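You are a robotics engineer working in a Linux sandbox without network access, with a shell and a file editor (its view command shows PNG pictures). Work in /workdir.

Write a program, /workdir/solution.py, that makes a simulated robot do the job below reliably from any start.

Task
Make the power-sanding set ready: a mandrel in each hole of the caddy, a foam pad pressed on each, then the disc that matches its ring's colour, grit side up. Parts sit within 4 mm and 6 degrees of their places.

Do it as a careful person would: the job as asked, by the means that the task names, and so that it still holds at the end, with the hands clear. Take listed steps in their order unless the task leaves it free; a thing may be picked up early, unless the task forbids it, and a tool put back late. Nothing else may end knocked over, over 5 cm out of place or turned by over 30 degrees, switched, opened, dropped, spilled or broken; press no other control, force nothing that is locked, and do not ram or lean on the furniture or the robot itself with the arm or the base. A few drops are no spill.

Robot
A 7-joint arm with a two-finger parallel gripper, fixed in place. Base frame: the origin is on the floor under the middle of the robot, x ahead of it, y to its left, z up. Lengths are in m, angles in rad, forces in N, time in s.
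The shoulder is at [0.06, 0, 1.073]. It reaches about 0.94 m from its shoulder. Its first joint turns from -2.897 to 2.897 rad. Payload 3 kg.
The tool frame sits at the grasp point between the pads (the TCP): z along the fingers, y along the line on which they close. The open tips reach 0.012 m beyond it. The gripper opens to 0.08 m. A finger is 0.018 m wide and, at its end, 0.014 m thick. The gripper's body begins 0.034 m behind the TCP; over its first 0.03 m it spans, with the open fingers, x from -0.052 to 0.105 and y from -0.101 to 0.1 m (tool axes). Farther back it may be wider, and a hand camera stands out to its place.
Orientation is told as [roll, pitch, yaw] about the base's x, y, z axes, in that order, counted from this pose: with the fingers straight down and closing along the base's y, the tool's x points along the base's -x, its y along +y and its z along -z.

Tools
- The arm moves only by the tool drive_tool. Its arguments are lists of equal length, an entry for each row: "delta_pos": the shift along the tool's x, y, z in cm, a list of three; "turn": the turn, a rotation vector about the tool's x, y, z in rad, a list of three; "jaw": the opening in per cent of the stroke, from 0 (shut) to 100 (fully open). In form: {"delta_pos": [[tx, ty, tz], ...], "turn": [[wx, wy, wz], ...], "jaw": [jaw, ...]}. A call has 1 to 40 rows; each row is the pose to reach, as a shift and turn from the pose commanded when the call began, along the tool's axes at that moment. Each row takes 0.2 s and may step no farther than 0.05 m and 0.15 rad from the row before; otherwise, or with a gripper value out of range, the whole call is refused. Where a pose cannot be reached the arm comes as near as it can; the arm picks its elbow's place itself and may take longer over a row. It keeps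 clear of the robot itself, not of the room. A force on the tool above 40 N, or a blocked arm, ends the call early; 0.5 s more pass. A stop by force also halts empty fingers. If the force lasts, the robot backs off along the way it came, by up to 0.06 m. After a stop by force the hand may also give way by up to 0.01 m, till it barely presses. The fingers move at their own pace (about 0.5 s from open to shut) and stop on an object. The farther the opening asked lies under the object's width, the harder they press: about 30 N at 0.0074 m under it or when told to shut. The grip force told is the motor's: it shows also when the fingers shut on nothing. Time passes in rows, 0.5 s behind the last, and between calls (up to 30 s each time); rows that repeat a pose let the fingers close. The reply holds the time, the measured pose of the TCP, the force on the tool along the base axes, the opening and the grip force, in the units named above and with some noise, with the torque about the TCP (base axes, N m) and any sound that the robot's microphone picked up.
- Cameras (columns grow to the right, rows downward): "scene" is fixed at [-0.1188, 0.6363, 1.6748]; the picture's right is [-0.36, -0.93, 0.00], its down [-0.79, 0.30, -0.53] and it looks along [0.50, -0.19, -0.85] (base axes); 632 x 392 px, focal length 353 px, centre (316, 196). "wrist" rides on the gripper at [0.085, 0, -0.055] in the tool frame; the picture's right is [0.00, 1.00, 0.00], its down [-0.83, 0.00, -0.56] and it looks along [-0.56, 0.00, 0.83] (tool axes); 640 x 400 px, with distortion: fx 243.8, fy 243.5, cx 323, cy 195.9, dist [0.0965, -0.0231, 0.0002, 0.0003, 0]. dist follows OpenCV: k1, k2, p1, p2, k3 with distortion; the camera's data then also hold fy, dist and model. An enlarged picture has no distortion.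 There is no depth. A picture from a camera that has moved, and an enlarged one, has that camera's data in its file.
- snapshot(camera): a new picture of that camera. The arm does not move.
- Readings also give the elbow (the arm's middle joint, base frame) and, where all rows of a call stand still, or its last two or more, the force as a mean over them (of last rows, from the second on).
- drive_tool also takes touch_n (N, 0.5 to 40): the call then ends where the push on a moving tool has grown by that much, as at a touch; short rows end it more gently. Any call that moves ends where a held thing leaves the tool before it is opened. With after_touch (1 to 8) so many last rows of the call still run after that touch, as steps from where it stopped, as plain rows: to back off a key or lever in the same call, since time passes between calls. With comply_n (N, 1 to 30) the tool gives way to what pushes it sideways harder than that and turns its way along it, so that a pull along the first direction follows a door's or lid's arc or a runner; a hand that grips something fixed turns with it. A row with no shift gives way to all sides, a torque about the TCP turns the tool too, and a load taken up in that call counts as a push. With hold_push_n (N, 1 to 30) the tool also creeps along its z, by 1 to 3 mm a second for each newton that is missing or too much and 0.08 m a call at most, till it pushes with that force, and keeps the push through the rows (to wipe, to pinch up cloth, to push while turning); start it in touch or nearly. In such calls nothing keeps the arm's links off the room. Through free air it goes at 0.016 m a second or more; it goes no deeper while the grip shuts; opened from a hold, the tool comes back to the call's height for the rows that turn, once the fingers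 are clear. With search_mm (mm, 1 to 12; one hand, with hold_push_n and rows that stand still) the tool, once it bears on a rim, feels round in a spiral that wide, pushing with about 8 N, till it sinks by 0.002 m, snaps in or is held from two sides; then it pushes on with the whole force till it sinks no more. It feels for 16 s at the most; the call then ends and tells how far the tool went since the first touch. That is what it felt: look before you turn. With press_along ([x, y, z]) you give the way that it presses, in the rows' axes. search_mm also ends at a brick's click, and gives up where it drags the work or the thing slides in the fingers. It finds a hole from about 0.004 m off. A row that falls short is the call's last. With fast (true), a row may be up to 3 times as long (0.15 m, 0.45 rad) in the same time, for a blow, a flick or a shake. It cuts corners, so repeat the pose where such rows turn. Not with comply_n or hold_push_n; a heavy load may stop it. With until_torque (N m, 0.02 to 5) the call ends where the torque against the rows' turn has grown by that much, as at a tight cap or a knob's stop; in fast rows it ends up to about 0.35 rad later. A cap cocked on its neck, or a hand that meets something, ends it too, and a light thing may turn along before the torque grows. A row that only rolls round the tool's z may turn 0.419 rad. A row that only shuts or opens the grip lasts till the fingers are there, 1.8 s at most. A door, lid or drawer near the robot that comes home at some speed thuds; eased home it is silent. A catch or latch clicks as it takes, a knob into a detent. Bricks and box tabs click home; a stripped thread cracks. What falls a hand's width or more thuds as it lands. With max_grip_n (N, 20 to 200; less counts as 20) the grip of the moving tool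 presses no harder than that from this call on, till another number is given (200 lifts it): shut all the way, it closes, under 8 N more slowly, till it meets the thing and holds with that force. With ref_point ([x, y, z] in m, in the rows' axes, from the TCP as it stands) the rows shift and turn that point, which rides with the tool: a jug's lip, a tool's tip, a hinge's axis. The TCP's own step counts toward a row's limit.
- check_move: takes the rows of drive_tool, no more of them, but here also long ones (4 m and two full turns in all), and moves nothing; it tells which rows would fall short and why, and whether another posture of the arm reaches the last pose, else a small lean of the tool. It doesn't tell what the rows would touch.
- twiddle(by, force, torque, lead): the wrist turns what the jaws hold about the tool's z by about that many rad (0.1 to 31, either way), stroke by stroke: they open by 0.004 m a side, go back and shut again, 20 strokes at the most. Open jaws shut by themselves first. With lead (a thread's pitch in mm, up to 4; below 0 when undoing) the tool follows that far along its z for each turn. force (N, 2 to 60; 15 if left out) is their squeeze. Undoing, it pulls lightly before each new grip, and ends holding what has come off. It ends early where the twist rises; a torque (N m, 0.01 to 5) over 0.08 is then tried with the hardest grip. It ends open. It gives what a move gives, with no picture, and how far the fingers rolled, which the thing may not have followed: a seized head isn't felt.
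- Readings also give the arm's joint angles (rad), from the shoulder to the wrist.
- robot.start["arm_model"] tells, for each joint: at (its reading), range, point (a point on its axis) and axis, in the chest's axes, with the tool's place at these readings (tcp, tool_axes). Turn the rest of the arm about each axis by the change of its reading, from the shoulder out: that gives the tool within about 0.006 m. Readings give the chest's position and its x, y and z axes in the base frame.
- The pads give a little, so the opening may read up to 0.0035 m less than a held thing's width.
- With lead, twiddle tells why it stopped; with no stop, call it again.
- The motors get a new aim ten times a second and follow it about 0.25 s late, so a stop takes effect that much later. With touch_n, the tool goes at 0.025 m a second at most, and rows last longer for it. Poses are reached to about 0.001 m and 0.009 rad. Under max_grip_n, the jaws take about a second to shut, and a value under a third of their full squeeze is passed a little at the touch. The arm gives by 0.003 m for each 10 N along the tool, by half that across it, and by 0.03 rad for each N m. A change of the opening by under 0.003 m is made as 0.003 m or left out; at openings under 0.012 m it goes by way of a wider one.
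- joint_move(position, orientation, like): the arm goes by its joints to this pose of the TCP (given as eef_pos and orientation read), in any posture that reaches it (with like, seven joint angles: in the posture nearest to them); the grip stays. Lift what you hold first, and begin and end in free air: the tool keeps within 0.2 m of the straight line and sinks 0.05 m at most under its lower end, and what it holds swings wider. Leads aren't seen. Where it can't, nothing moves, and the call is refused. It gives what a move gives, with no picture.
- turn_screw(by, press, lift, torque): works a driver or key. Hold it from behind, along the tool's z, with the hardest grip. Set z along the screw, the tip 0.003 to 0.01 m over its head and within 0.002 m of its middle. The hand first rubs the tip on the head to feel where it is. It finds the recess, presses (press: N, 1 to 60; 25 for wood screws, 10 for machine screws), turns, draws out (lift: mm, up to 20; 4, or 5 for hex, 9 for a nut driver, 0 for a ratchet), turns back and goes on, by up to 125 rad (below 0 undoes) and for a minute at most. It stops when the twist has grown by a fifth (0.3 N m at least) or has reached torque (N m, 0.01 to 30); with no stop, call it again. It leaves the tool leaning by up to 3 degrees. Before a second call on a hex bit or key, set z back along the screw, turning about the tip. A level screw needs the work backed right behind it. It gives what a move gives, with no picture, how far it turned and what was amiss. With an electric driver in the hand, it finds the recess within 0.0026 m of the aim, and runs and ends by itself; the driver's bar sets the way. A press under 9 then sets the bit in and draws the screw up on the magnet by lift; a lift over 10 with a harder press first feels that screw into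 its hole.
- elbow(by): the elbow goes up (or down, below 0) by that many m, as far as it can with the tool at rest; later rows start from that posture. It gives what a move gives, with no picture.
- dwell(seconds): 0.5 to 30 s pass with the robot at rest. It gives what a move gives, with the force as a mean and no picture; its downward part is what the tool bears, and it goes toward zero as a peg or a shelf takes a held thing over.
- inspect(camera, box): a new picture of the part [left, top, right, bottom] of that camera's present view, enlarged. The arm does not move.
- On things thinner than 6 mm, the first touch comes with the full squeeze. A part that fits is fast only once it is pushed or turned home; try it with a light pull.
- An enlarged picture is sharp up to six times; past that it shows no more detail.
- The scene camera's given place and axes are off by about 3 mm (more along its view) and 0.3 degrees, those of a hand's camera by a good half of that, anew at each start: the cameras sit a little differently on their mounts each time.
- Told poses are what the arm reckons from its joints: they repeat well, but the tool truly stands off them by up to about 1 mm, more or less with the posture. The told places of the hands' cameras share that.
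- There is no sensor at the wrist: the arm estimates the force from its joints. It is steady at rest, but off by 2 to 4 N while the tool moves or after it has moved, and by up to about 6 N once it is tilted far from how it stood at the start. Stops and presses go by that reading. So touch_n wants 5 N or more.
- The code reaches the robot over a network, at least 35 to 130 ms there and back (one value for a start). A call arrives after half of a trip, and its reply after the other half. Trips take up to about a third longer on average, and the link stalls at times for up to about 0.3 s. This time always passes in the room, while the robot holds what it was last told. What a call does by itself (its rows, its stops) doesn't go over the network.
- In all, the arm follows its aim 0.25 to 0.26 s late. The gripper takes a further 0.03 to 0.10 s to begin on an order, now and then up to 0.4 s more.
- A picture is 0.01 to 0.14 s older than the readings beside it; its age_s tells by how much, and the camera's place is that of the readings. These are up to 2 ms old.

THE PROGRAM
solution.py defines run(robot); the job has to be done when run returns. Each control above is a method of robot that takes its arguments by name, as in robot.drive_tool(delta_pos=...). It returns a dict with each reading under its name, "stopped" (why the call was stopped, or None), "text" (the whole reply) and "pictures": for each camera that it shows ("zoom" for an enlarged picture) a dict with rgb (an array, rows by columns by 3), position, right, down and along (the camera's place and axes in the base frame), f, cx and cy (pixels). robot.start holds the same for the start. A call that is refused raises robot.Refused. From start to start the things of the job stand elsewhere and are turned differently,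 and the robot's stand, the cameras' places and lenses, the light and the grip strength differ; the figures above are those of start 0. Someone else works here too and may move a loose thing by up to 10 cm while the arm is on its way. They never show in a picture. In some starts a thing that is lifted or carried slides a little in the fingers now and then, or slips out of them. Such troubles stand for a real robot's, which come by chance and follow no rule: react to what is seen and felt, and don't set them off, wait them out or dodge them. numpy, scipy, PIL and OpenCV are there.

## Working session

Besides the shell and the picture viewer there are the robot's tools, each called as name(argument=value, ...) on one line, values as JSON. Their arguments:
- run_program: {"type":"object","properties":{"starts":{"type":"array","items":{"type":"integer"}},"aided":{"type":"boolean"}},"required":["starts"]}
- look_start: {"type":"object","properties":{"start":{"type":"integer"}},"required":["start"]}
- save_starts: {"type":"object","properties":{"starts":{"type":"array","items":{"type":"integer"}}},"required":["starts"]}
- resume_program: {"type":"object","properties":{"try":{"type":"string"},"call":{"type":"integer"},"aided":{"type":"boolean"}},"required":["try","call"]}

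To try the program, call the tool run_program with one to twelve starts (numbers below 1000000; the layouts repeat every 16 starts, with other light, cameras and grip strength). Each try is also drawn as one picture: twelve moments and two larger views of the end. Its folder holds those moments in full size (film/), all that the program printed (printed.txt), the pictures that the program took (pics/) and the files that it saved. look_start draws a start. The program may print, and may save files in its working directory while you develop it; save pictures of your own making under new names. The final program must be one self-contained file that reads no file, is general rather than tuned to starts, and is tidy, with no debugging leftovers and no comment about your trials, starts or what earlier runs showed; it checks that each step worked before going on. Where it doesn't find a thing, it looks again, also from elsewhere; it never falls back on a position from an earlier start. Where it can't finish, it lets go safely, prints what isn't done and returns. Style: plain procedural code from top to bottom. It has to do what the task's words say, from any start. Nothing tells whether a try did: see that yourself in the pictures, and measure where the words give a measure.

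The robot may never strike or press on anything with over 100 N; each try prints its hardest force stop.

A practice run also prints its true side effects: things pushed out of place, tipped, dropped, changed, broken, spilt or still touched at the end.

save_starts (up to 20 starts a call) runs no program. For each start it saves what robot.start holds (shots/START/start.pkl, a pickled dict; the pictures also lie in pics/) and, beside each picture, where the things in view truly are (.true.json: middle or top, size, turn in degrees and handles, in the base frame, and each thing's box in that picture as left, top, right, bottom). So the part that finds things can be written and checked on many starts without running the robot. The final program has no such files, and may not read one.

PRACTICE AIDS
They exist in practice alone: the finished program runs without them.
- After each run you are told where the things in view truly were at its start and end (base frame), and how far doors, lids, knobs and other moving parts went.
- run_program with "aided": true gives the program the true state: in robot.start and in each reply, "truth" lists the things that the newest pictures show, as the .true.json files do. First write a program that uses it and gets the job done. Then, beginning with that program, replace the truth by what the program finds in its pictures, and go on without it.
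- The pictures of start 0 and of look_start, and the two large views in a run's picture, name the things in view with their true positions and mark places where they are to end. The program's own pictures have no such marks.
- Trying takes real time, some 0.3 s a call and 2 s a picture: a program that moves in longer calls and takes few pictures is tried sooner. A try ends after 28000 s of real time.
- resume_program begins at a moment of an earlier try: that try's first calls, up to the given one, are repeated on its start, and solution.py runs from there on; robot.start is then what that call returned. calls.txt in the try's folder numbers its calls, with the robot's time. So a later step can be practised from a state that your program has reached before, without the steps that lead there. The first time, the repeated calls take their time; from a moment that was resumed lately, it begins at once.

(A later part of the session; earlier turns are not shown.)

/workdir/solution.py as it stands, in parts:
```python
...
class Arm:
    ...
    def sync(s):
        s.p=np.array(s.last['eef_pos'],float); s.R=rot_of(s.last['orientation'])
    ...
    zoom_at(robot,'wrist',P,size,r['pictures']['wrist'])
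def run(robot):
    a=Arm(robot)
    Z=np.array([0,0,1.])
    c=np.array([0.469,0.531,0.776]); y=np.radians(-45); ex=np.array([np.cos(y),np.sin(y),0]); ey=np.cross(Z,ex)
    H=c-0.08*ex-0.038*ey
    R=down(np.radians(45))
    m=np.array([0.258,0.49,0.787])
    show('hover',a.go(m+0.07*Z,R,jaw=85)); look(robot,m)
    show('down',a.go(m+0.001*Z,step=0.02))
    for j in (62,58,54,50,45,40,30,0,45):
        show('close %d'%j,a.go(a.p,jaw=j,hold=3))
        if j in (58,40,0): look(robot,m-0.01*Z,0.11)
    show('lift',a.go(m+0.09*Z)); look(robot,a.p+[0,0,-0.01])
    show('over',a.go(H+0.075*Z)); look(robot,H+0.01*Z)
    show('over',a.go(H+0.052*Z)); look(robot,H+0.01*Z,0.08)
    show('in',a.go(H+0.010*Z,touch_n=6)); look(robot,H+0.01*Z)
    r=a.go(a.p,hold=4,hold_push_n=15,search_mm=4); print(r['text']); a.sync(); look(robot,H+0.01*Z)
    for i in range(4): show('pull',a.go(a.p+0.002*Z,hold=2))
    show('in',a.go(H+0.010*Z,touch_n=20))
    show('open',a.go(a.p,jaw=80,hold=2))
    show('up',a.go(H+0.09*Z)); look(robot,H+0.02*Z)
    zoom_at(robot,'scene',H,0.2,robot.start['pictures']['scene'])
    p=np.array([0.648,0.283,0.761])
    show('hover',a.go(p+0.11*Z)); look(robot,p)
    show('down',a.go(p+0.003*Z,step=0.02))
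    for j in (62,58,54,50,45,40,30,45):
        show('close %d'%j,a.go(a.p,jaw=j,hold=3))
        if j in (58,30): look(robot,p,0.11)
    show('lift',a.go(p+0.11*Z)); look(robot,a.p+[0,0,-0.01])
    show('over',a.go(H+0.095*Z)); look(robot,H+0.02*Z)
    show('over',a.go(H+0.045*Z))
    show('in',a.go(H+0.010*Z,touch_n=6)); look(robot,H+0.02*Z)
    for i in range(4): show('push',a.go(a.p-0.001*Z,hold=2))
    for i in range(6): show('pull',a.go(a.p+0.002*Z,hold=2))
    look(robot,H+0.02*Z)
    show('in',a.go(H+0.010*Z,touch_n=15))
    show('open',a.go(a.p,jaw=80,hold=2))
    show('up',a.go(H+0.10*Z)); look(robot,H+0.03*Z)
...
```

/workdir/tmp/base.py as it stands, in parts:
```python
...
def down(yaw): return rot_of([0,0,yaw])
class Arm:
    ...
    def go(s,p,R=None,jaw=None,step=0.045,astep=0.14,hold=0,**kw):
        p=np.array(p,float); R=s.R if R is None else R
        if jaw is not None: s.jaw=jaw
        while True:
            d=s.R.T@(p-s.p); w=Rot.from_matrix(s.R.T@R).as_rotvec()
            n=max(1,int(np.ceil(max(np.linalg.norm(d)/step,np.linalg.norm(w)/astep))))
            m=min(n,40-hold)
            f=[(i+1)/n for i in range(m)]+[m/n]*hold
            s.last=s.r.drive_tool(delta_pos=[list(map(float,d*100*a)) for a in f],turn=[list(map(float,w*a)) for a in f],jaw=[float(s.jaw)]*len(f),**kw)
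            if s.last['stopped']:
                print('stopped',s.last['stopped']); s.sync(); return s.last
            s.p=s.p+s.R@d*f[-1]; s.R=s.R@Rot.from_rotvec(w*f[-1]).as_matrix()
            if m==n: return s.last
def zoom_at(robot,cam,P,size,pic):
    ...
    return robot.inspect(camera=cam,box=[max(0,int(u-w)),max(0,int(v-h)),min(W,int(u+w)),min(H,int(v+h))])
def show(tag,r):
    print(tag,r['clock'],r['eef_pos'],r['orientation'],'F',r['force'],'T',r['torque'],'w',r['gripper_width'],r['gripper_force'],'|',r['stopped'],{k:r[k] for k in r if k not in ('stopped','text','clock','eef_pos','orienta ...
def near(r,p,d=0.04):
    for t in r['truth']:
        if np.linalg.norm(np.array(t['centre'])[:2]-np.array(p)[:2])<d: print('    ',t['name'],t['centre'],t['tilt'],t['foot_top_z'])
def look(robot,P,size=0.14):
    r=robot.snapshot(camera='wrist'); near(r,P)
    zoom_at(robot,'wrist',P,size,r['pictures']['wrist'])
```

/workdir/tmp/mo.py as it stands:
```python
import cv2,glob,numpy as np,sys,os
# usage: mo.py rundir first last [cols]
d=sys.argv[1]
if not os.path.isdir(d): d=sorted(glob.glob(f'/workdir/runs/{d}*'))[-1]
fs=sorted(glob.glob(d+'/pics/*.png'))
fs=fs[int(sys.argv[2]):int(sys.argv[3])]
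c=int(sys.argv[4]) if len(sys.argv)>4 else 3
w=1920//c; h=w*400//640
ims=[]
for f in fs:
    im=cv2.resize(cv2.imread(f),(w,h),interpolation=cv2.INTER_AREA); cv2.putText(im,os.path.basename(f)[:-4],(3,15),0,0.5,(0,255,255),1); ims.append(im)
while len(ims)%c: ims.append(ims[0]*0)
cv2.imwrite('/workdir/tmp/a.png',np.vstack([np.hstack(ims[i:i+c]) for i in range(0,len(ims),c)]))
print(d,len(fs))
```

View /workdir/tmp/a.png

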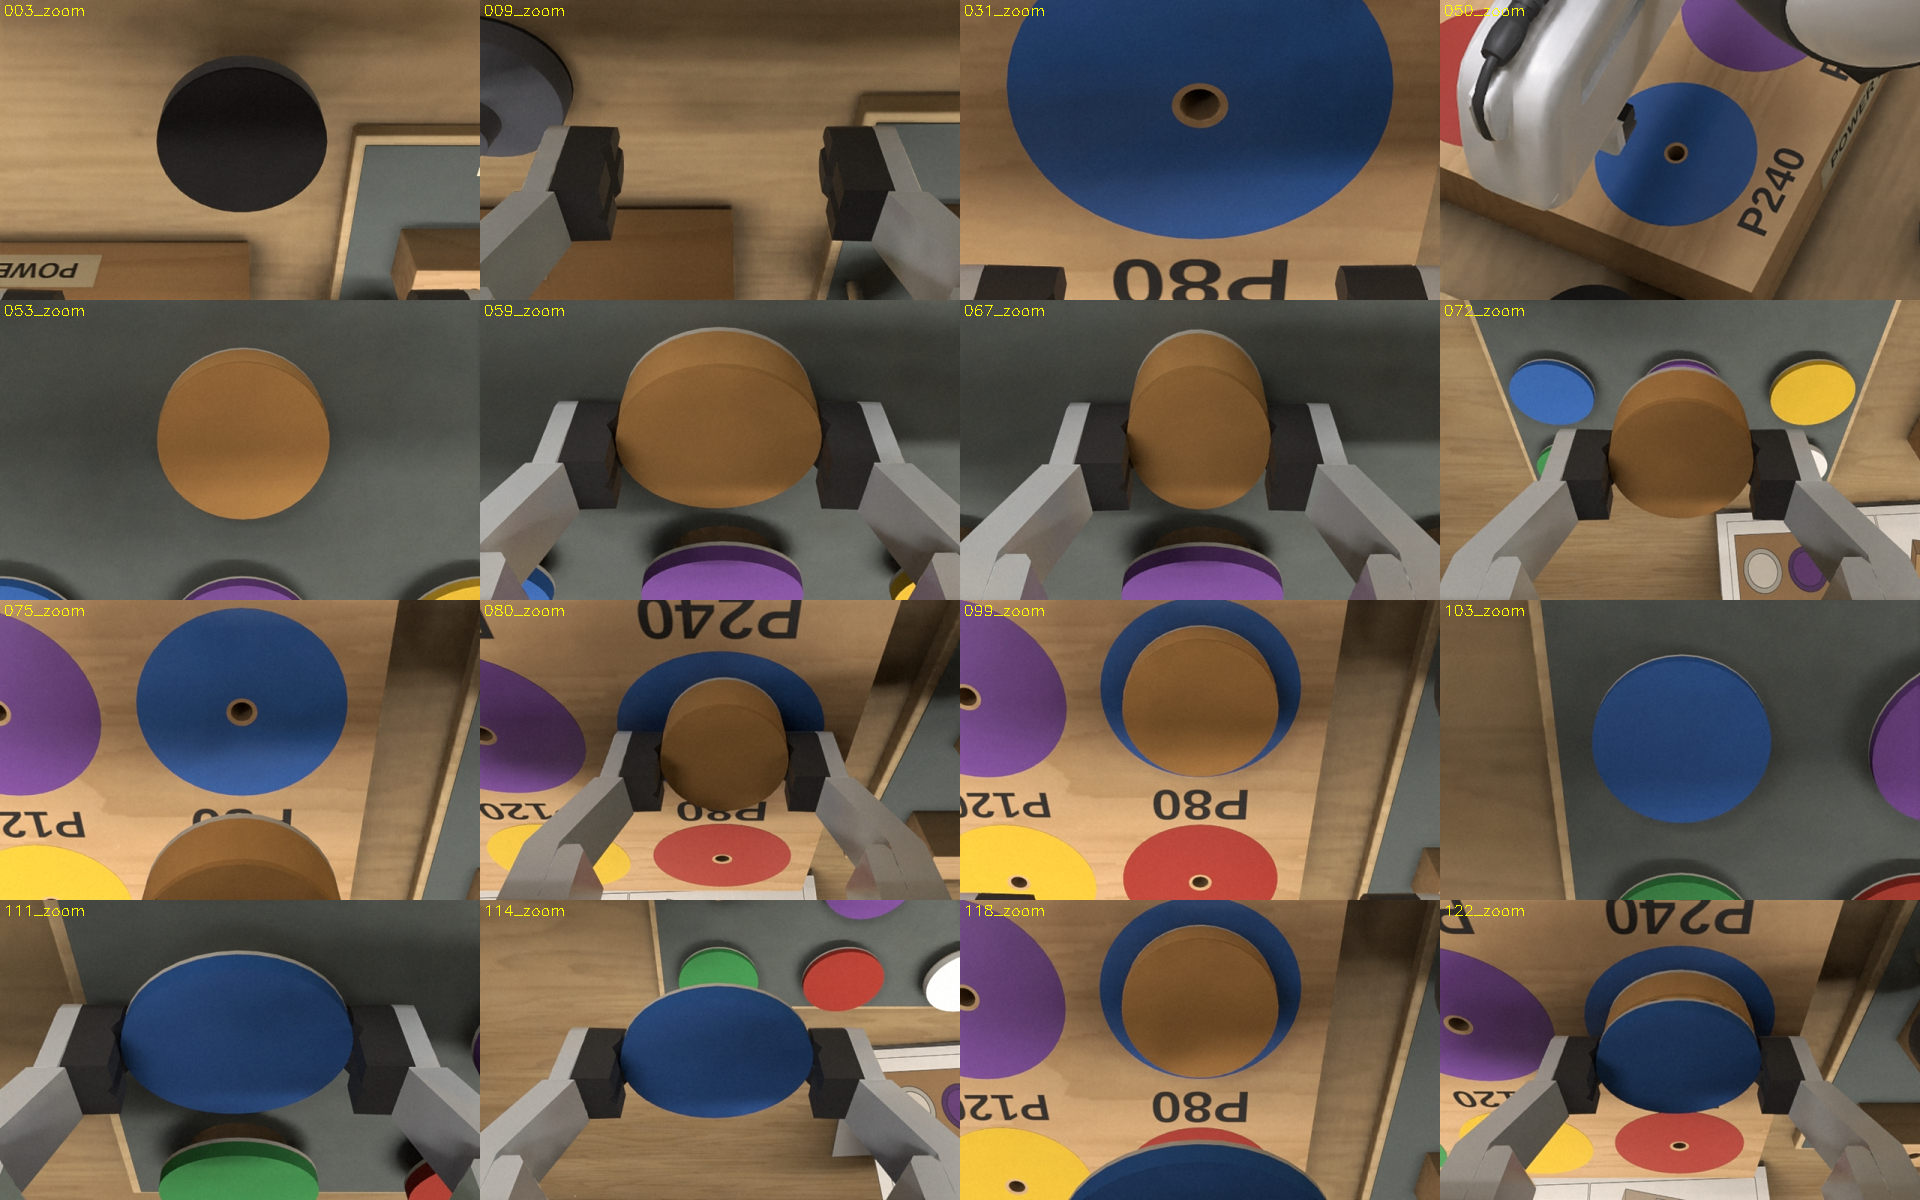

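```bash
cd /workdir; python3 - <<'E'
s=open('tmp/base.py').read()
i=s.index('def show'); j=s.index('def near')
s=s[:i]+'''def show(tag,r):
    print(tag,r['eef_pos'],r['orientation'][:2],'F',r.get('mean force',r['force']),'w',r['gripper_width'],r['gripper_force'],(r['stopped'] or '')[:60],[ (k,r[k]) for k in r if 'sound' in k or 'hear' in k or 'went' in k])
'''+s[j:]
s=s.replace("print('stopped',s.last['stopped']); ","")
open('tmp/base.py','w').write(s)
t='''
def run(robot):
    a=Arm(robot)
    Z=np.array([0,0,1.])
    c=np.array([0.469,0.531,0.776]); y=np.radians(-45); ex=np.array([np.cos(y),np.sin(y),0]); ey=np.cross(Z,ex)
    H=c-0.08*ex-0.038*ey
    R=down(np.radians(45))
    m=np.array([0.258,0.49,0.787])
    for k in range(3):
        a.go(m+0.07*Z,R,jaw=85)
        a.go(m+0.001*Z,step=0.02,hold=5)
        r=robot.snapshot(camera='scene')
        t=min([t['centre'] for t in r['truth'] if 'sanding mandrel' in t['name']],key=lambda q:np.linalg.norm(q-m))
        if np.linalg.norm((t-m)[:2])<0.003: break
        a.go(m+0.07*Z); m[:2]=t[:2]
    for j in (58,50,40,30,0,40):
        show('close %d'%j,a.go(a.p,jaw=j,hold=3))
        if j in (0,40): look(robot,m-0.01*Z,0.11)
    show('lift',a.go(m+0.09*Z)); look(robot,a.p+[0,0,-0.015],0.11)
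    show('over',a.go(H+0.075*Z)); look(robot,H+0.01*Z)
    show('over',a.go(H+0.052*Z)); look(robot,H+0.01*Z,0.08)
    show('in',a.go(H+0.014*Z,touch_n=6)); look(robot,H+0.01*Z)
    for i in range(8): show('push',a.go(a.p-0.001*Z,hold=2))
    look(robot,H+0.01*Z)
    for i in range(8): show('pull',a.go(a.p+0.002*Z,hold=2))
    show('in',a.go(H+0.014*Z,touch_n=10))
    show('open',a.go(a.p,jaw=80,hold=2))
    show('up',a.go(H+0.09*Z)); look(robot,H+0.02*Z)
    zoom_at(robot,'scene',H,0.2,robot.start['pictures']['scene'])
'''
open('solution.py','w').write(s+t)
E
```

```text
(no output)
```

run_program(starts=[0], aided=true)

```text
start 0: the program ran to its end; ended at 43 s after 51 calls; force stops 0; side effects: none; picture: runs/007_start0/film.png
truly, at the start (base frame, m): mandrel caddy middle [0.469, 0.531, 0.758], turned -45.0 degrees; sanding mandrel middle [0.177, 0.798, 0.763], turned 35.0 degrees; foam pad middle [0.464, 0.302, 0.751], turned -124.0 degrees; abrasive disc middle [0.755, 0.391, 0.76], turned -45.0 degrees; sanding mandrel middle [0.307, 0.62, 0.772], turned -126.0 degrees; foam pad middle [0.594, 0.229, 0.755], turned -45.0 degrees; abrasive disc middle [0.643, 0.395, 0.76], turned -45.0 degrees; sanding mandrel middle [0.1, 0.711, 0.763], turned -108.0 degrees; foam pad middle [0.652, 0.171, 0.755], turned -45.0 degrees; abrasive disc middle [0.813, 0.333, 0.76], turned -45.0 degrees; sanding mandrel middle [0.258, 0.49, 0.763], turned -148.0 degrees; foam pad middle [0.534, 0.266, 0.755], turned 130.0 degrees; abrasive disc middle [0.759, 0.279, 0.76], turned -45.0 degrees; sanding mandrel middle [0.269, 0.784, 0.772], turned -50.0 degrees; foam pad middle [0.648, 0.283, 0.755], turned -45.0 degrees; abrasive disc middle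 [0.701, 0.337, 0.76], turned -45.0 degrees
truly, at the end (base frame, m): mandrel caddy middle [0.469, 0.531, 0.758], turned -45.0 degrees; sanding mandrel middle [0.177, 0.798, 0.763], turned 35.0 degrees; foam pad middle [0.464, 0.302, 0.751], turned -124.0 degrees; abrasive disc middle [0.755, 0.391, 0.76], turned -45.0 degrees; sanding mandrel middle [0.307, 0.62, 0.772], turned -126.0 degrees; abrasive disc middle [0.643, 0.395, 0.76], turned -45.0 degrees; sanding mandrel middle [0.1, 0.711, 0.763], turned -108.0 degrees; abrasive disc middle [0.813, 0.333, 0.76], turned -45.0 degrees; sanding mandrel middle [0.385, 0.56, 0.776], turned -143.0 degrees; abrasive disc middle [0.759, 0.279, 0.76], turned -45.0 degrees; sanding mandrel middle [0.269, 0.784, 0.772], turned -50.0 degrees; foam pad middle [0.648, 0.283, 0.755], turned -45.0 degrees; abrasive disc middle [0.701, 0.337, 0.76], turned -45.0 degrees; sanding mandrel middle [0.396, 0.824, 0.763], turned -150.0 degrees; abrasive disc middle [0.697, 0.449, 0.76], turned -45.0 degrees; bare mandrels board middle [0.273, 0.702, 0.756], turned -45.0 degrees
w 0.0356 16.5  []
     sanding mandrel [0.257, 0.491, 0.764] 1 [0.74, 0.787]
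lift [0.2583, 0.49, 0.8768] [-0.001, -0.003] F [0.5, -1.5, -1.0] w 0.0355 12.9  []
     sanding mandrel [0.257, 0.488, 0.852] 0 [0.828, 0.875]
over [0.3863, 0.561, 0.8509] [-0.001, -0.002] F [-0.7, 0.5, 1.4] w 0.0362 14.4  []
     sanding mandrel [0.385, 0.559, 0.826] 0 [0.802, 0.849]
over [0.3851, 0.5609, 0.8284] [-0.001, -0.003] F [-0.3, -0.6, -0.5] w 0.0362 14.4  []
     sanding mandrel [0.384, 0.559, 0.803] 0 [0.779, 0.826]
in [0.3863, 0.5613, 0.8009] [-0.001, -0.003] F [1.4, -0.3, 0.0] w 0.0362 14.6 stopped in row 1: the force on the tool changed by as much a []
     sanding mandrel [0.385, 0.56, 0.776] 0 [0.752, 0.799]
push [0.3863, 0.5611, 0.8009] [0.0, -0.005] F [1.84, 1.46, 1.37] w 0.036 14.6  []
push [0.3863, 0.5611, 0.8009] [0.0, -0.005] F [1.67, 1.14, 3.32] w 0.0362 14.1  []
push [0.3863, 0.5611, 0.8009] [0.0, -0.005] F [1.28, 0.39, 5.31] w 0.0362 14.4  []
push [0.3863, 0.5611, 0.8009] [0.0, -0.005] F [0.84, -0.46, 7.34] w 0.0362 14.3  []
push [0.3863, 0.5612, 0.8008] [0.0, -0.005] F [0.45, -1.22, 9.31] w 0.0362 14.8  []
push [0.3864, 0.5612, 0.8008] [0.0, -0.005] F [0.02, -2.11, 11.28] w 0.0362 14.8  []
push [0.3864, 0.5613, 0.8007] [-0.002, -0.007] F [-0.37, -2.95, 13.19] w 0.0362 14.5  []
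push [0.3864, 0.5615, 0.7999] [-0.002, -0.007] F [-0.53, -2.8, 13.67] w 0.0362 14.9  []
     sanding mandrel [0.385, 0.56, 0.775] 0 [0.752, 0.799]
pull [0.3864, 0.5615, 0.7999] [-0.002, -0.007] F [0.33, -1.14, 9.07] w 0.0362 14.6  []
pull [0.3864, 0.5615, 0.7999] [-0.002, -0.007] F [1.16, 0.48, 5.07] w 0.0362 14.7  []
pull [0.3863, 0.5613, 0.7999] [-0.002, -0.005] F [1.73, 1.84, 1.23] w 0.0362 14.5  []
pull [0.386, 0.561, 0.8002] [-0.002, -0.005] F [2.01, 2.73, -1.66] w 0.036 13.9  []
pull [0.3857, 0.5611, 0.8019] [-0.002, -0.004] F [0.99, 0.93, -1.91] w 0.0362 14.6  []
pull [0.3859, 0.5608, 0.8049] [-0.002, -0.004] F [-0.12, 0.85, -0.56] w 0.0362 15.0  []
pull [0.3858, 0.5609, 0.8066] [-0.002, -0.004] F [-0.34, 0.53, -0.08] w 0.0362 15.1  []
pull [0.386, 0.5607, 0.8085] [-0.002, -0.004] F [-0.4, 0.16, 0.58] w 0.0362 14.8  []
in [0.3862, 0.5613, 0.7998] [-0.002, -0.007] F [2.2, 3.0, 0.1] w 0.0362 14.0 stopped in row 1: the force on the tool changed by as much a []
open [0.3852, 0.5605, 0.8] [-0.002, -0.007] F [0.98, 1.39, 0.49] w 0.0641 0.1  []
up [0.3845, 0.5597, 0.866] [-0.002, -0.007] F [1.7, 0.7, -0.5] w 0.0641 0.0  []
     sanding mandrel [0.385, 0.56, 0.776] 0 [0.752, 0.799]
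```

```bash
cd /workdir; head -22 runs/007*/printed.txt | cut -c1-200; python3 - <<'E'
import cv2,glob,numpy as np,os
fs=[f for f in sorted(glob.glob('runs/007_start0/pics/*zoom.png'))]
ims=[]
for f in fs:
    im=cv2.resize(cv2.imread(f),(480,300),interpolation=cv2.INTER_AREA); cv2.putText(im,os.path.basename(f)[:-4],(3,15),0,0.5,(0,255,255),1); ims.append(im)
while len(ims)%4: ims.append(ims[0]*0)
cv2.imwrite('/workdir/tmp/a.png',np.vstack([np.hstack(ims[i:i+4]) for i in range(0,len(ims),4)]))
E
```

```text
close 58 [0.2578, 0.4905, 0.7882] [-0.002, -0.004] F [0.26, -0.7, 1.94] w 0.0466 1.7 stopped in row 4: the held thing left the tool; the commande []
close 50 [0.2578, 0.4905, 0.7883] [-0.001, -0.003] F [0.11, -0.64, 1.92] w 0.0396 0.0 stopped in row 4: the held thing left the tool; the commande []
close 40 [0.2577, 0.4905, 0.7883] [-0.001, -0.003] F [-0.01, -0.47, 1.76] w 0.0358 15.7  []
     sanding mandrel [0.257, 0.49, 0.764] 1 [0.74, 0.787]
close 30 [0.2577, 0.4905, 0.7883] [-0.001, -0.003] F [0.01, -0.49, 1.74] w 0.0333 28.2  []
close 0 [0.2577, 0.4905, 0.7883] [-0.001, -0.003] F [0.02, -0.45, 1.72] w 0.0333 28.5  []
     sanding mandrel [0.257, 0.491, 0.764] 1 [0.74, 0.787]
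close 40 [0.2577, 0.4905, 0.7883] [-0.001, -0.003] F [-0.07, -0.43, 1.7] w 0.0356 16.5  []
     sanding mandrel [0.257, 0.491, 0.764] 1 [0.74, 0.787]
lift [0.2583, 0.49, 0.8768] [-0.001, -0.003] F [0.5, -1.5, -1.0] w 0.0355 12.9  []
     sanding mandrel [0.257, 0.488, 0.852] 0 [0.828, 0.875]
over [0.3863, 0.561, 0.8509] [-0.001, -0.002] F [-0.7, 0.5, 1.4] w 0.0362 14.4  []
     sanding mandrel [0.385, 0.559, 0.826] 0 [0.802, 0.849]
over [0.3851, 0.5609, 0.8284] [-0.001, -0.003] F [-0.3, -0.6, -0.5] w 0.0362 14.4  []
     sanding mandrel [0.384, 0.559, 0.803] 0 [0.779, 0.826]
in [0.3863, 0.5613, 0.8009] [-0.001, -0.003] F [1.4, -0.3, 0.0] w 0.0362 14.6 stopped in row 1: the force on the tool changed by as much a []
     sanding mandrel [0.385, 0.56, 0.776] 0 [0.752, 0.799]
push [0.3863, 0.5611, 0.8009] [0.0, -0.005] F [1.84, 1.46, 1.37] w 0.036 14.6  []
push [0.3863, 0.5611, 0.8009] [0.0, -0.005] F [1.67, 1.14, 3.32] w 0.0362 14.1  []
push [0.3863, 0.5611, 0.8009] [0.0, -0.005] F [1.28, 0.39, 5.31] w 0.0362 14.4  []
push [0.3863, 0.5611, 0.8009] [0.0, -0.005] F [0.84, -0.46, 7.34] w 0.0362 14.3  []
push [0.3863, 0.5612, 0.8008] [0.0, -0.005] F [0.45, -1.22, 9.31] w 0.0362 14.8  []
```

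View /workdir/tmp/a.png

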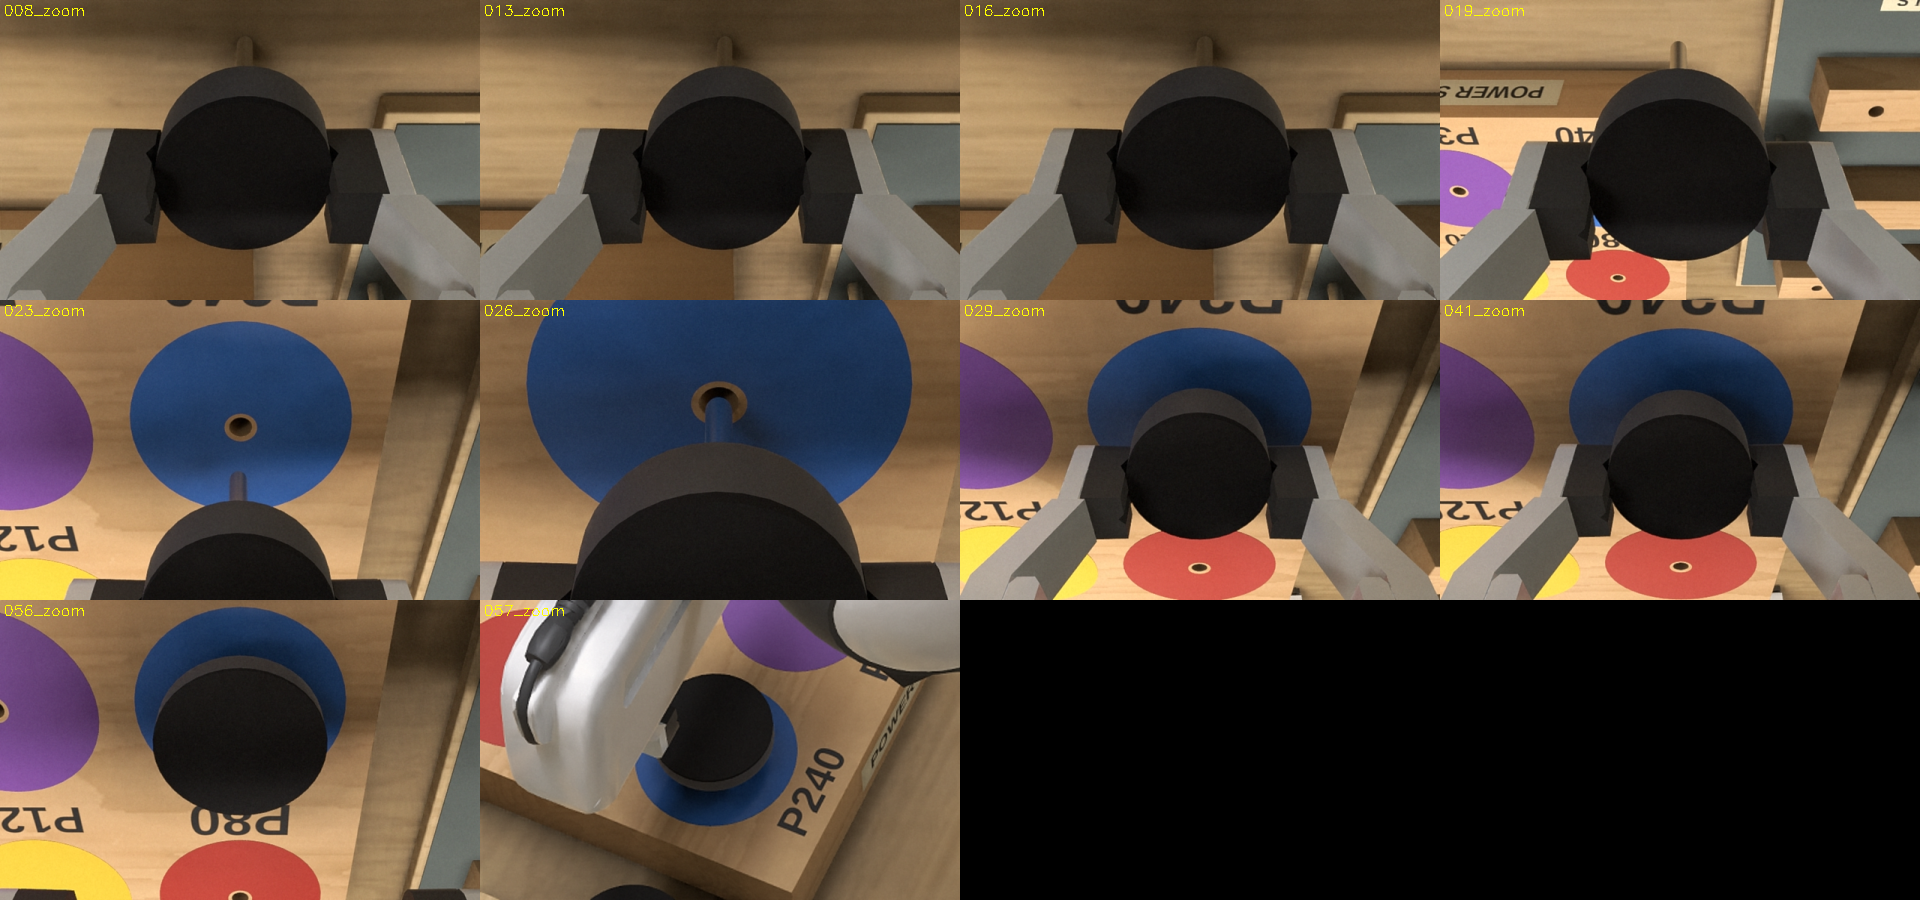

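```bash
cd /workdir; cat runs/004_start8/pics/018_wrist.json; echo; cat tmp/base.py > solution.py; cat >> solution.py <<'E'
import json
Z=np.array([0,0,1.]); SH=np.array([0.06,0,1.073])
def ori(yaw,lean): return down(yaw)@Rot.from_rotvec([0,-lean,0]).as_matrix()
def run(robot):
    a=Arm(robot); T=[]; log={}
    def keep(r,tag):
        log[tag]={k:r[k] for k in ('eef_pos','orientation','joint angles') if k in r}
        for t in r.get('truth') or []:
            if not any(u['name']==t['name'] and np.linalg.norm(np.subtract(u['centre'],t['centre']))<0.01 for u in T): T.append(t)
        return r
    keep(robot.start,'start')
    c=np.array([t for t in T if t['name']=='mandrel caddy'][0]['centre']); c[2]=0.776
    az=np.arctan2(c[1],c[0]-0.06)
    a.go(a.p+[0,0,0.08])
    for k,d in enumerate((0.65,0,-0.65)):
        y=az+d
        keep(a.go([0.06+0.58*np.cos(y),0.58*np.sin(y),1.13],ori(y,-0.22),hold=1),'m%d'%k)
        r=keep(robot.snapshot(camera='wrist'),'s')
        if k!=1: keep(robot.snapshot(camera='scene'),'s')
    for k,(d,l) in enumerate(((-1.2,0),(0,0.25),(0,-0.45),(1.4,0),(2.8,0))):
        R=ori(az+d,l)
        ray=R@np.array([-np.sin(0.42),0,np.cos(0.42)])
        keep(a.go(c-0.25*ray-R@[0.085,0,-0.055],R,hold=1),'c%d'%k)
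        keep(robot.snapshot(camera='wrist'),'s')
    a.go(a.p+0.08*Z,ori(az+1.4,0))
    sp=robot.start['pictures']['scene']
    zoom_at(robot,'scene',a.p+0.06*Z,0.45,sp)
    a.go(a.p,ori(az,0))
    zoom_at(robot,'scene',a.p+0.06*Z,0.45,sp)
    json.dump({'things':T,'log':log},open('truth.json','w'))
E
```

```text
{"position": [0.5897, 0.06, 0.7754], "right": [-0.7086, 0.7056, -0.0013], "down": [0.2803, 0.2832, 0.9172], "along": [0.6475, 0.6495, -0.3985], "f": 243.8, "cx": 323.0, "cy": 195.9, "fy": 243.5, "dist": [0.0965, -0.0231, 0.0002, 0.0003, 0], "model": "radial", "age_s": 0.016}
```

run_program(starts=[0,1,2,3], aided=true)

```text
start 0: the program ran to its end; ended at 29 s after 23 calls; force stops 0; side effects: none; picture: runs/008_start0/film.png
truly, at the start (base frame, m): mandrel caddy middle [0.469, 0.531, 0.758], turned -45.0 degrees; sanding mandrel middle [0.177, 0.798, 0.763], turned 35.0 degrees; foam pad middle [0.464, 0.302, 0.751], turned -124.0 degrees; abrasive disc middle [0.755, 0.391, 0.76], turned -45.0 degrees; sanding mandrel middle [0.307, 0.62, 0.772], turned -126.0 degrees; foam pad middle [0.594, 0.229, 0.755], turned -45.0 degrees; abrasive disc middle [0.643, 0.395, 0.76], turned -45.0 degrees; sanding mandrel middle [0.1, 0.711, 0.763], turned -108.0 degrees; foam pad middle [0.652, 0.171, 0.755], turned -45.0 degrees; abrasive disc middle [0.813, 0.333, 0.76], turned -45.0 degrees; sanding mandrel middle [0.258, 0.49, 0.763], turned -148.0 degrees; foam pad middle [0.534, 0.266, 0.755], turned 130.0 degrees; abrasive disc middle [0.759, 0.279, 0.76], turned -45.0 degrees; sanding mandrel middle [0.269, 0.784, 0.772], turned -50.0 degrees; foam pad middle [0.648, 0.283, 0.755], turned -45.0 degrees; abrasive disc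 middle [0.701, 0.337, 0.76], turned -45.0 degrees
truly, at the end (base frame, m): mandrel caddy middle [0.469, 0.531, 0.758], turned -45.0 degrees; sanding mandrel middle [0.177, 0.798, 0.763], turned 35.0 degrees; foam pad middle [0.464, 0.302, 0.751], turned -124.0 degrees; abrasive disc middle [0.755, 0.391, 0.76], turned -45.0 degrees; sanding mandrel middle [0.307, 0.62, 0.772], turned -126.0 degrees; foam pad middle [0.594, 0.229, 0.755], turned -45.0 degrees; abrasive disc middle [0.643, 0.395, 0.76], turned -45.0 degrees; sanding mandrel middle [0.1, 0.711, 0.763], turned -108.0 degrees; foam pad middle [0.652, 0.171, 0.755], turned -45.0 degrees; abrasive disc middle [0.813, 0.333, 0.76], turned -45.0 degrees; sanding mandrel middle [0.258, 0.49, 0.763], turned -148.0 degrees; foam pad middle [0.534, 0.266, 0.755], turned 130.0 degrees; abrasive disc middle [0.759, 0.279, 0.76], turned -45.0 degrees; sanding mandrel middle [0.269, 0.784, 0.772], turned -50.0 degrees; foam pad middle [0.648, 0.283, 0.755], turned -45.0 degrees; abrasive disc middle [0.701, 0.337, 0.76], turned -45.0 degrees

start 1: the program ran to its end; ended at 28 s after 23 calls; force stops 0; side effects: none; picture: runs/008_start1/film.png
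truly, at the start (base frame, m): mandrel caddy middle [0.43, 0.32, 0.758], turned -45.0 degrees; sanding mandrel middle [0.285, 0.557, 0.772], turned -155.0 degrees; foam pad middle [0.549, 0.171, 0.755], turned 5.0 degrees; abrasive disc middle [0.72, 0.214, 0.76], turned -45.0 degrees; sanding mandrel middle [0.182, 0.418, 0.772], turned -165.0 degrees; foam pad middle [0.52, 0.019, 0.755], turned -169.0 degrees; abrasive disc middle [0.608, 0.218, 0.76], turned -45.0 degrees; sanding mandrel middle [0.103, 0.603, 0.763], turned -69.0 degrees; foam pad middle [0.624, -0.1, 0.746], turned -41.0 degrees; abrasive disc middle [0.778, 0.156, 0.76], turned -45.0 degrees; sanding mandrel middle [0.326, 0.484, 0.772], turned -59.0 degrees; foam pad middle [0.419, 0.13, 0.746], turned -59.0 degrees; abrasive disc middle [0.724, 0.102, 0.76], turned -45.0 degrees; sanding mandrel middle [0.184, 0.647, 0.763], turned -152.0 degrees; foam pad middle [0.612, 0.106, 0.755], turned -45.0 degrees; abrasive disc middle [0.666, 0.16, 0.76], turned -45.0 degrees
truly, at the end (base frame, m): mandrel caddy middle [0.43, 0.32, 0.758], turned -45.0 degrees; sanding mandrel middle [0.285, 0.557, 0.772], turned -155.0 degrees; foam pad middle [0.549, 0.171, 0.755], turned 5.0 degrees; abrasive disc middle [0.72, 0.214, 0.76], turned -45.0 degrees; sanding mandrel middle [0.182, 0.418, 0.772], turned -165.0 degrees; foam pad middle [0.52, 0.019, 0.755], turned -169.0 degrees; abrasive disc middle [0.608, 0.218, 0.76], turned -45.0 degrees; sanding mandrel middle [0.103, 0.603, 0.763], turned -69.0 degrees; foam pad middle [0.624, -0.1, 0.746], turned -41.0 degrees; abrasive disc middle [0.778, 0.156, 0.76], turned -45.0 degrees; sanding mandrel middle [0.326, 0.484, 0.772], turned -59.0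 degrees; foam pad middle [0.419, 0.13, 0.746], turned -59.0 degrees; abrasive disc middle [0.724, 0.102, 0.76], turned -45.0 degrees; sanding mandrel middle [0.184, 0.647, 0.763], turned -152.0 degrees; foam pad middle [0.612, 0.106, 0.755], turned -45.0 degrees; abrasive disc middle [0.666, 0.16, 0.76], turned -45.0 degrees

start 2: the program ran to its end; ended at 31 s after 23 calls; force stops 0; side effects: none; picture: runs/008_start2/film.png
truly, at the start (base frame, m): mandrel caddy middle [0.514, 0.403, 0.758], turned 45.0 degrees; foam pad middle [0.526, 0.169, 0.746], turned 57.0 degrees; abrasive disc middle [0.826, 0.249, 0.76], turned -45.0 degrees; sanding mandrel middle [0.225, 0.436, 0.763], turned 73.0 degrees; foam pad middle [0.676, 0.057, 0.755], turned 22.0 degrees; abrasive disc middle [0.714, 0.253, 0.76], turned -45.0 degrees; sanding mandrel middle [0.326, 0.746, 0.763], turned -84.0 degrees; foam pad middle [0.726, -0.047, 0.752], turned 26.0 degrees; abrasive disc middle [0.884, 0.191, 0.76], turned -45.0 degrees; sanding mandrel middle [0.331, 0.345, 0.763], turned -37.0 degrees; foam pad middle [0.597, 0.202, 0.754], turned -142.0 degrees; abrasive disc middle [0.83, 0.138, 0.76], turned -45.0 degrees; sanding mandrel middle [0.376, 0.656, 0.772], turned -45.0 degrees; foam pad middle [0.718, 0.142, 0.755], turned -45.0 degrees; abrasive disc middle [0.772, 0.195, 0.76], turned -45.0 degrees; sanding mandrel middle [0.44, 0.593, 0.772], turned -45.0 degrees
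truly, at the end (base frame, m): mandrel caddy middle [0.514, 0.403, 0.758], turned 45.0 degrees; sanding mandrel middle [0.203, 0.636, 0.763], turned 25.0 degrees; foam pad middle [0.526, 0.169, 0.746], turned 57.0 degrees; abrasive disc middle [0.826, 0.249, 0.76], turned -45.0 degrees; sanding mandrel middle [0.225, 0.436, 0.763], turned 73.0 degrees; foam pad middle [0.676, 0.057, 0.755], turned 22.0 degrees; abrasive disc middle [0.714, 0.253, 0.76], turned -45.0 degrees; sanding mandrel middle [0.326, 0.746, 0.763], turned -84.0 degrees; foam pad middle [0.726, -0.047, 0.752], turned 26.0 degrees; abrasive disc middle [0.884, 0.191, 0.76], turned -45.0 degrees; sanding mandrel middle [0.331, 0.345, 0.763], turned -37.0 degrees; foam pad middle [0.597, 0.202, 0.754], turned -142.0 degrees; abrasive disc middle [0.83, 0.138, 0.76], turned -45.0 degrees; sanding mandrel middle [0.376, 0.656, 0.772], turned -45.0 degrees; foam pad middle [0.718, 0.142, 0.755], turned -45.0 degrees; abrasive disc middle [0.772, 0.195, 0.76], turned -45.0 degrees

start 3: the program ran to its end; ended at 30 s after 23 calls; force stops 0; side effects: none; picture: runs/008_start3/film.png
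truly, at the start (base frame, m): mandrel caddy middle [0.417, 0.497, 0.758], turned 46.0 degrees; sanding mandrel middle [0.06, 0.686, 0.763], turned 163.0 degrees; foam pad middle [0.501, 0.252, 0.755], turned -45.0 degrees; abrasive disc middle [0.72, 0.355, 0.76], turned -45.0 degrees; sanding mandrel middle [0.237, 0.538, 0.772], turned 13.0 degrees; foam pad middle [0.522, 0.16, 0.755], turned 17.0 degrees; abrasive disc middle [0.608, 0.359, 0.76], turned -45.0 degrees; foam pad middle [0.844, 0.257, 0.746], turned 39.0 degrees; abrasive disc middle [0.778, 0.297, 0.76], turned -45.0 degrees; sanding mandrel middle [0.206, 0.454, 0.763], turned -61.0 degrees; foam pad middle [0.602, 0.101, 0.755], turned -98.0 degrees; abrasive disc middle [0.724, 0.244, 0.76], turned -45.0 degrees; foam pad middle [0.612, 0.248, 0.755], turned -45.0 degrees; abrasive disc middle [0.666, 0.301, 0.76], turned -45.0 degrees; sanding mandrel middle [0.324, 0.644, 0.772], turned 171.0 degrees; foam pad middle [0.67, 0.19, 0.755], turned -45.0 degrees
truly, at the end (base frame, m): mandrel caddy middle [0.417, 0.497, 0.758], turned 46.0 degrees; sanding mandrel middle [0.06, 0.686, 0.763], turned 163.0 degrees; foam pad middle [0.501, 0.252, 0.755], turned -45.0 degrees; abrasive disc middle [0.72, 0.355, 0.76], turned -45.0 degrees; sanding mandrel middle [0.237, 0.538, 0.772], turned 13.0 degrees; foam pad middle [0.522, 0.16, 0.755], turned 17.0 degrees; abrasive disc middle [0.608, 0.359, 0.76], turned -45.0 degrees; sanding mandrel middle [0.138, 0.758, 0.763], turned -31.0 degrees; foam pad middle [0.844, 0.257, 0.746], turned 39.0 degrees; abrasive disc middle [0.778, 0.297, 0.76], turned -45.0 degrees; sanding mandrel middle [0.206, 0.454, 0.763], turned -61.0 degrees; foam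 pad middle [0.602, 0.101, 0.755], turned -98.0 degrees; abrasive disc middle [0.724, 0.244, 0.76], turned -45.0 degrees; sanding mandrel middle [0.266, 0.814, 0.772], turned 108.0 degrees; foam pad middle [0.612, 0.248, 0.755], turned -45.0 degrees; abrasive disc middle [0.666, 0.301, 0.76], turned -45.0 degrees
```

```bash
cd /workdir; ls runs; ls runs/008*; python3 tmp/mo.py 008 2 20 4
```

```text
002_start1
003_start0
004_start8
005_start0
006_start0
007_start0
008_start0
008_start1
008_start2
008_start3
runs/008_start0:
calls.txt
film
film.png
pics
printed.txt
solution.py
truth.json

runs/008_start1:
calls.txt
film
film.png
pics
printed.txt
solution.py
truth.json

runs/008_start2:
calls.txt
film
film.png
pics
printed.txt
solution.py
truth.json

runs/008_start3:
calls.txt
film
film.png
pics
printed.txt
solution.py
truth.json
/workdir/runs/008_start3 12
```

View /workdir/tmp/a.png

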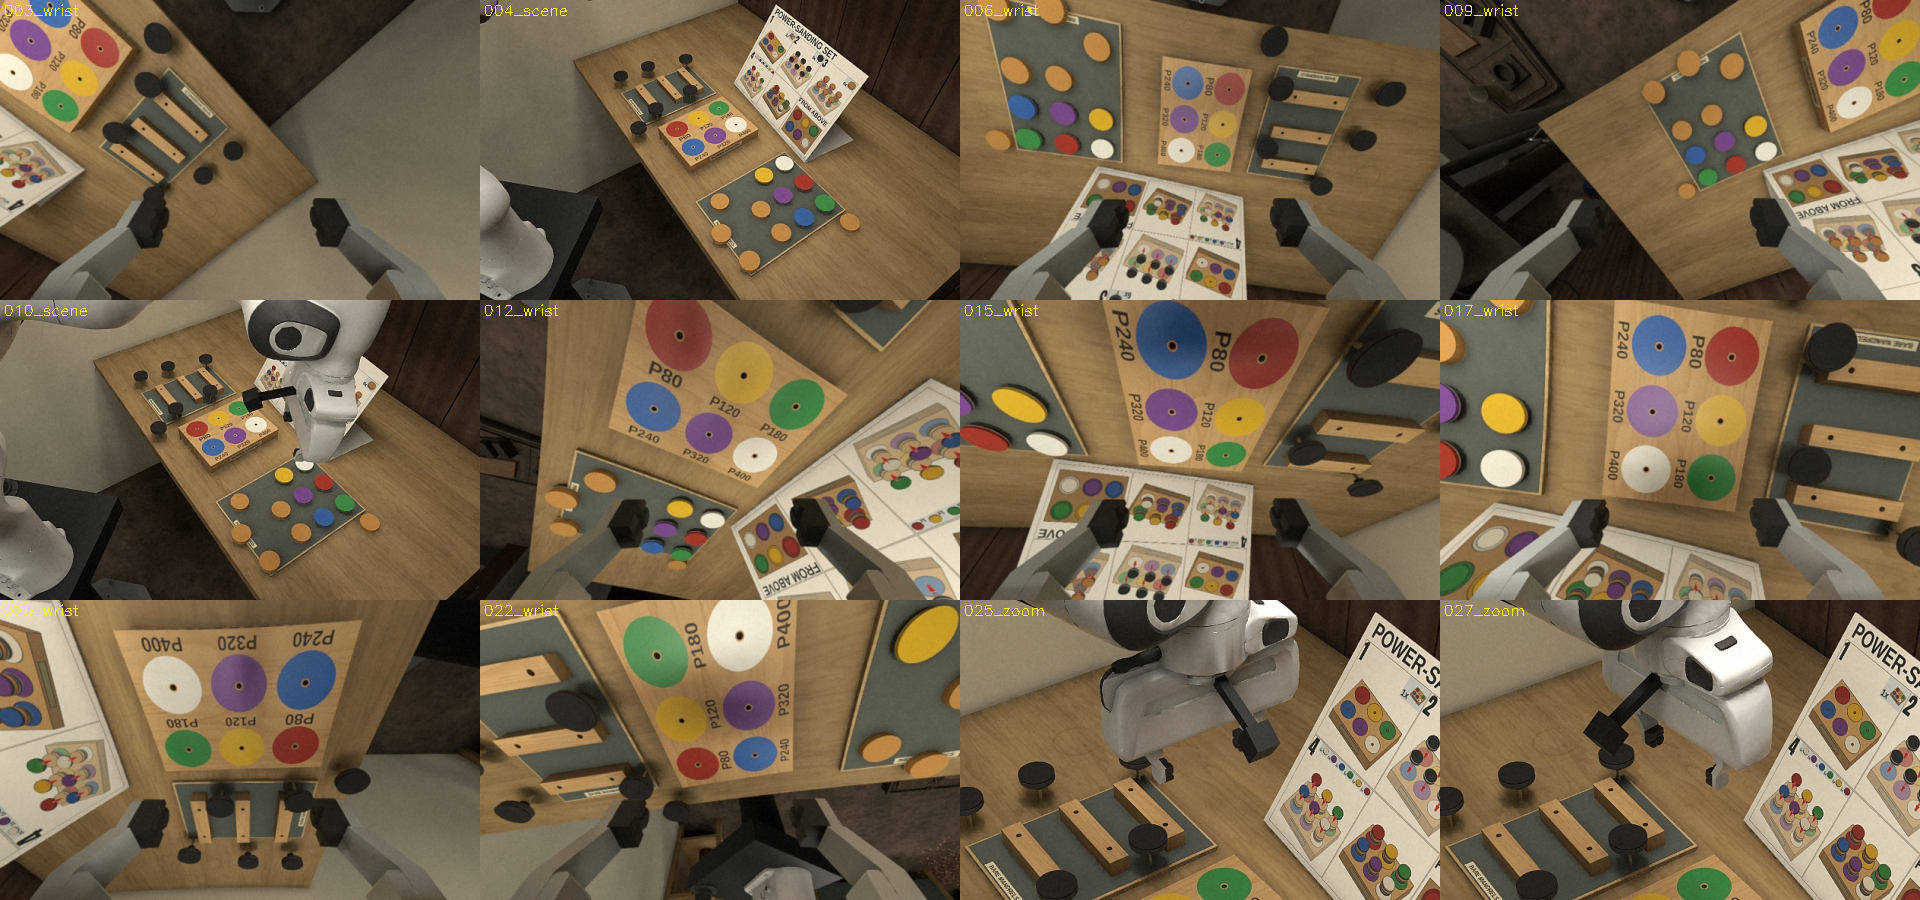

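```bash
cd /workdir; python3 - <<'E'
s=open('solution.py').read()
i=s.index("    a.go(a.p+0.08*Z,ori(az+1.4,0))")
s=s[:i]+'''    a.go(a.p+0.08*Z,ori(az+1.4,0))
    a.go(a.p,ori(az,0))
    sp=robot.start['pictures']['scene']
    e=np.array([np.cos(az),np.sin(az),0])
    keep(zoom_at(robot,'scene',c+0.27*e+0.08*Z,0.45,sp),'z')
    parts=[t for t in T if t['name'] in ('foam pad','sanding mandrel','abrasive disc')]
    todo=[t for t in parts if t['tilt']>3]
    for n in ('foam pad','sanding mandrel'):
        todo+=sorted([t for t in parts if t['name']==n and t['tilt']<=3],key=lambda t:t['centre'][2])[:1]
    todo+=[[t for t in parts if t['name']=='abrasive disc'][int(c[0]*1000)%6]]
    for t in todo:
        P=np.array(t['centre']); y=np.arctan2(P[1],P[0]-0.06)
        far=np.hypot(P[1],P[0]-0.06)>0.76
        for d,l,h in ((0,0.3 if far else 0,0.11),)+(((0.9,-0.2,0.12),) if t['tilt']>3 and not far else ()):
            R=ori(y+d,l)
            r=a.go(P-h*R[:,2],R,hold=1)
            if np.linalg.norm(a.p-r['eef_pos'])>0.003: print(r['text']); a.sync()
            r=keep(robot.snapshot(camera='wrist'),'s')
            zoom_at(robot,'wrist',P,0.15,r['pictures']['wrist'])
    json.dump({'things':T,'log':log},open('truth.json','w'))
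'''
open('solution.py','w').write(s)
E
```

```text
(no output)
```

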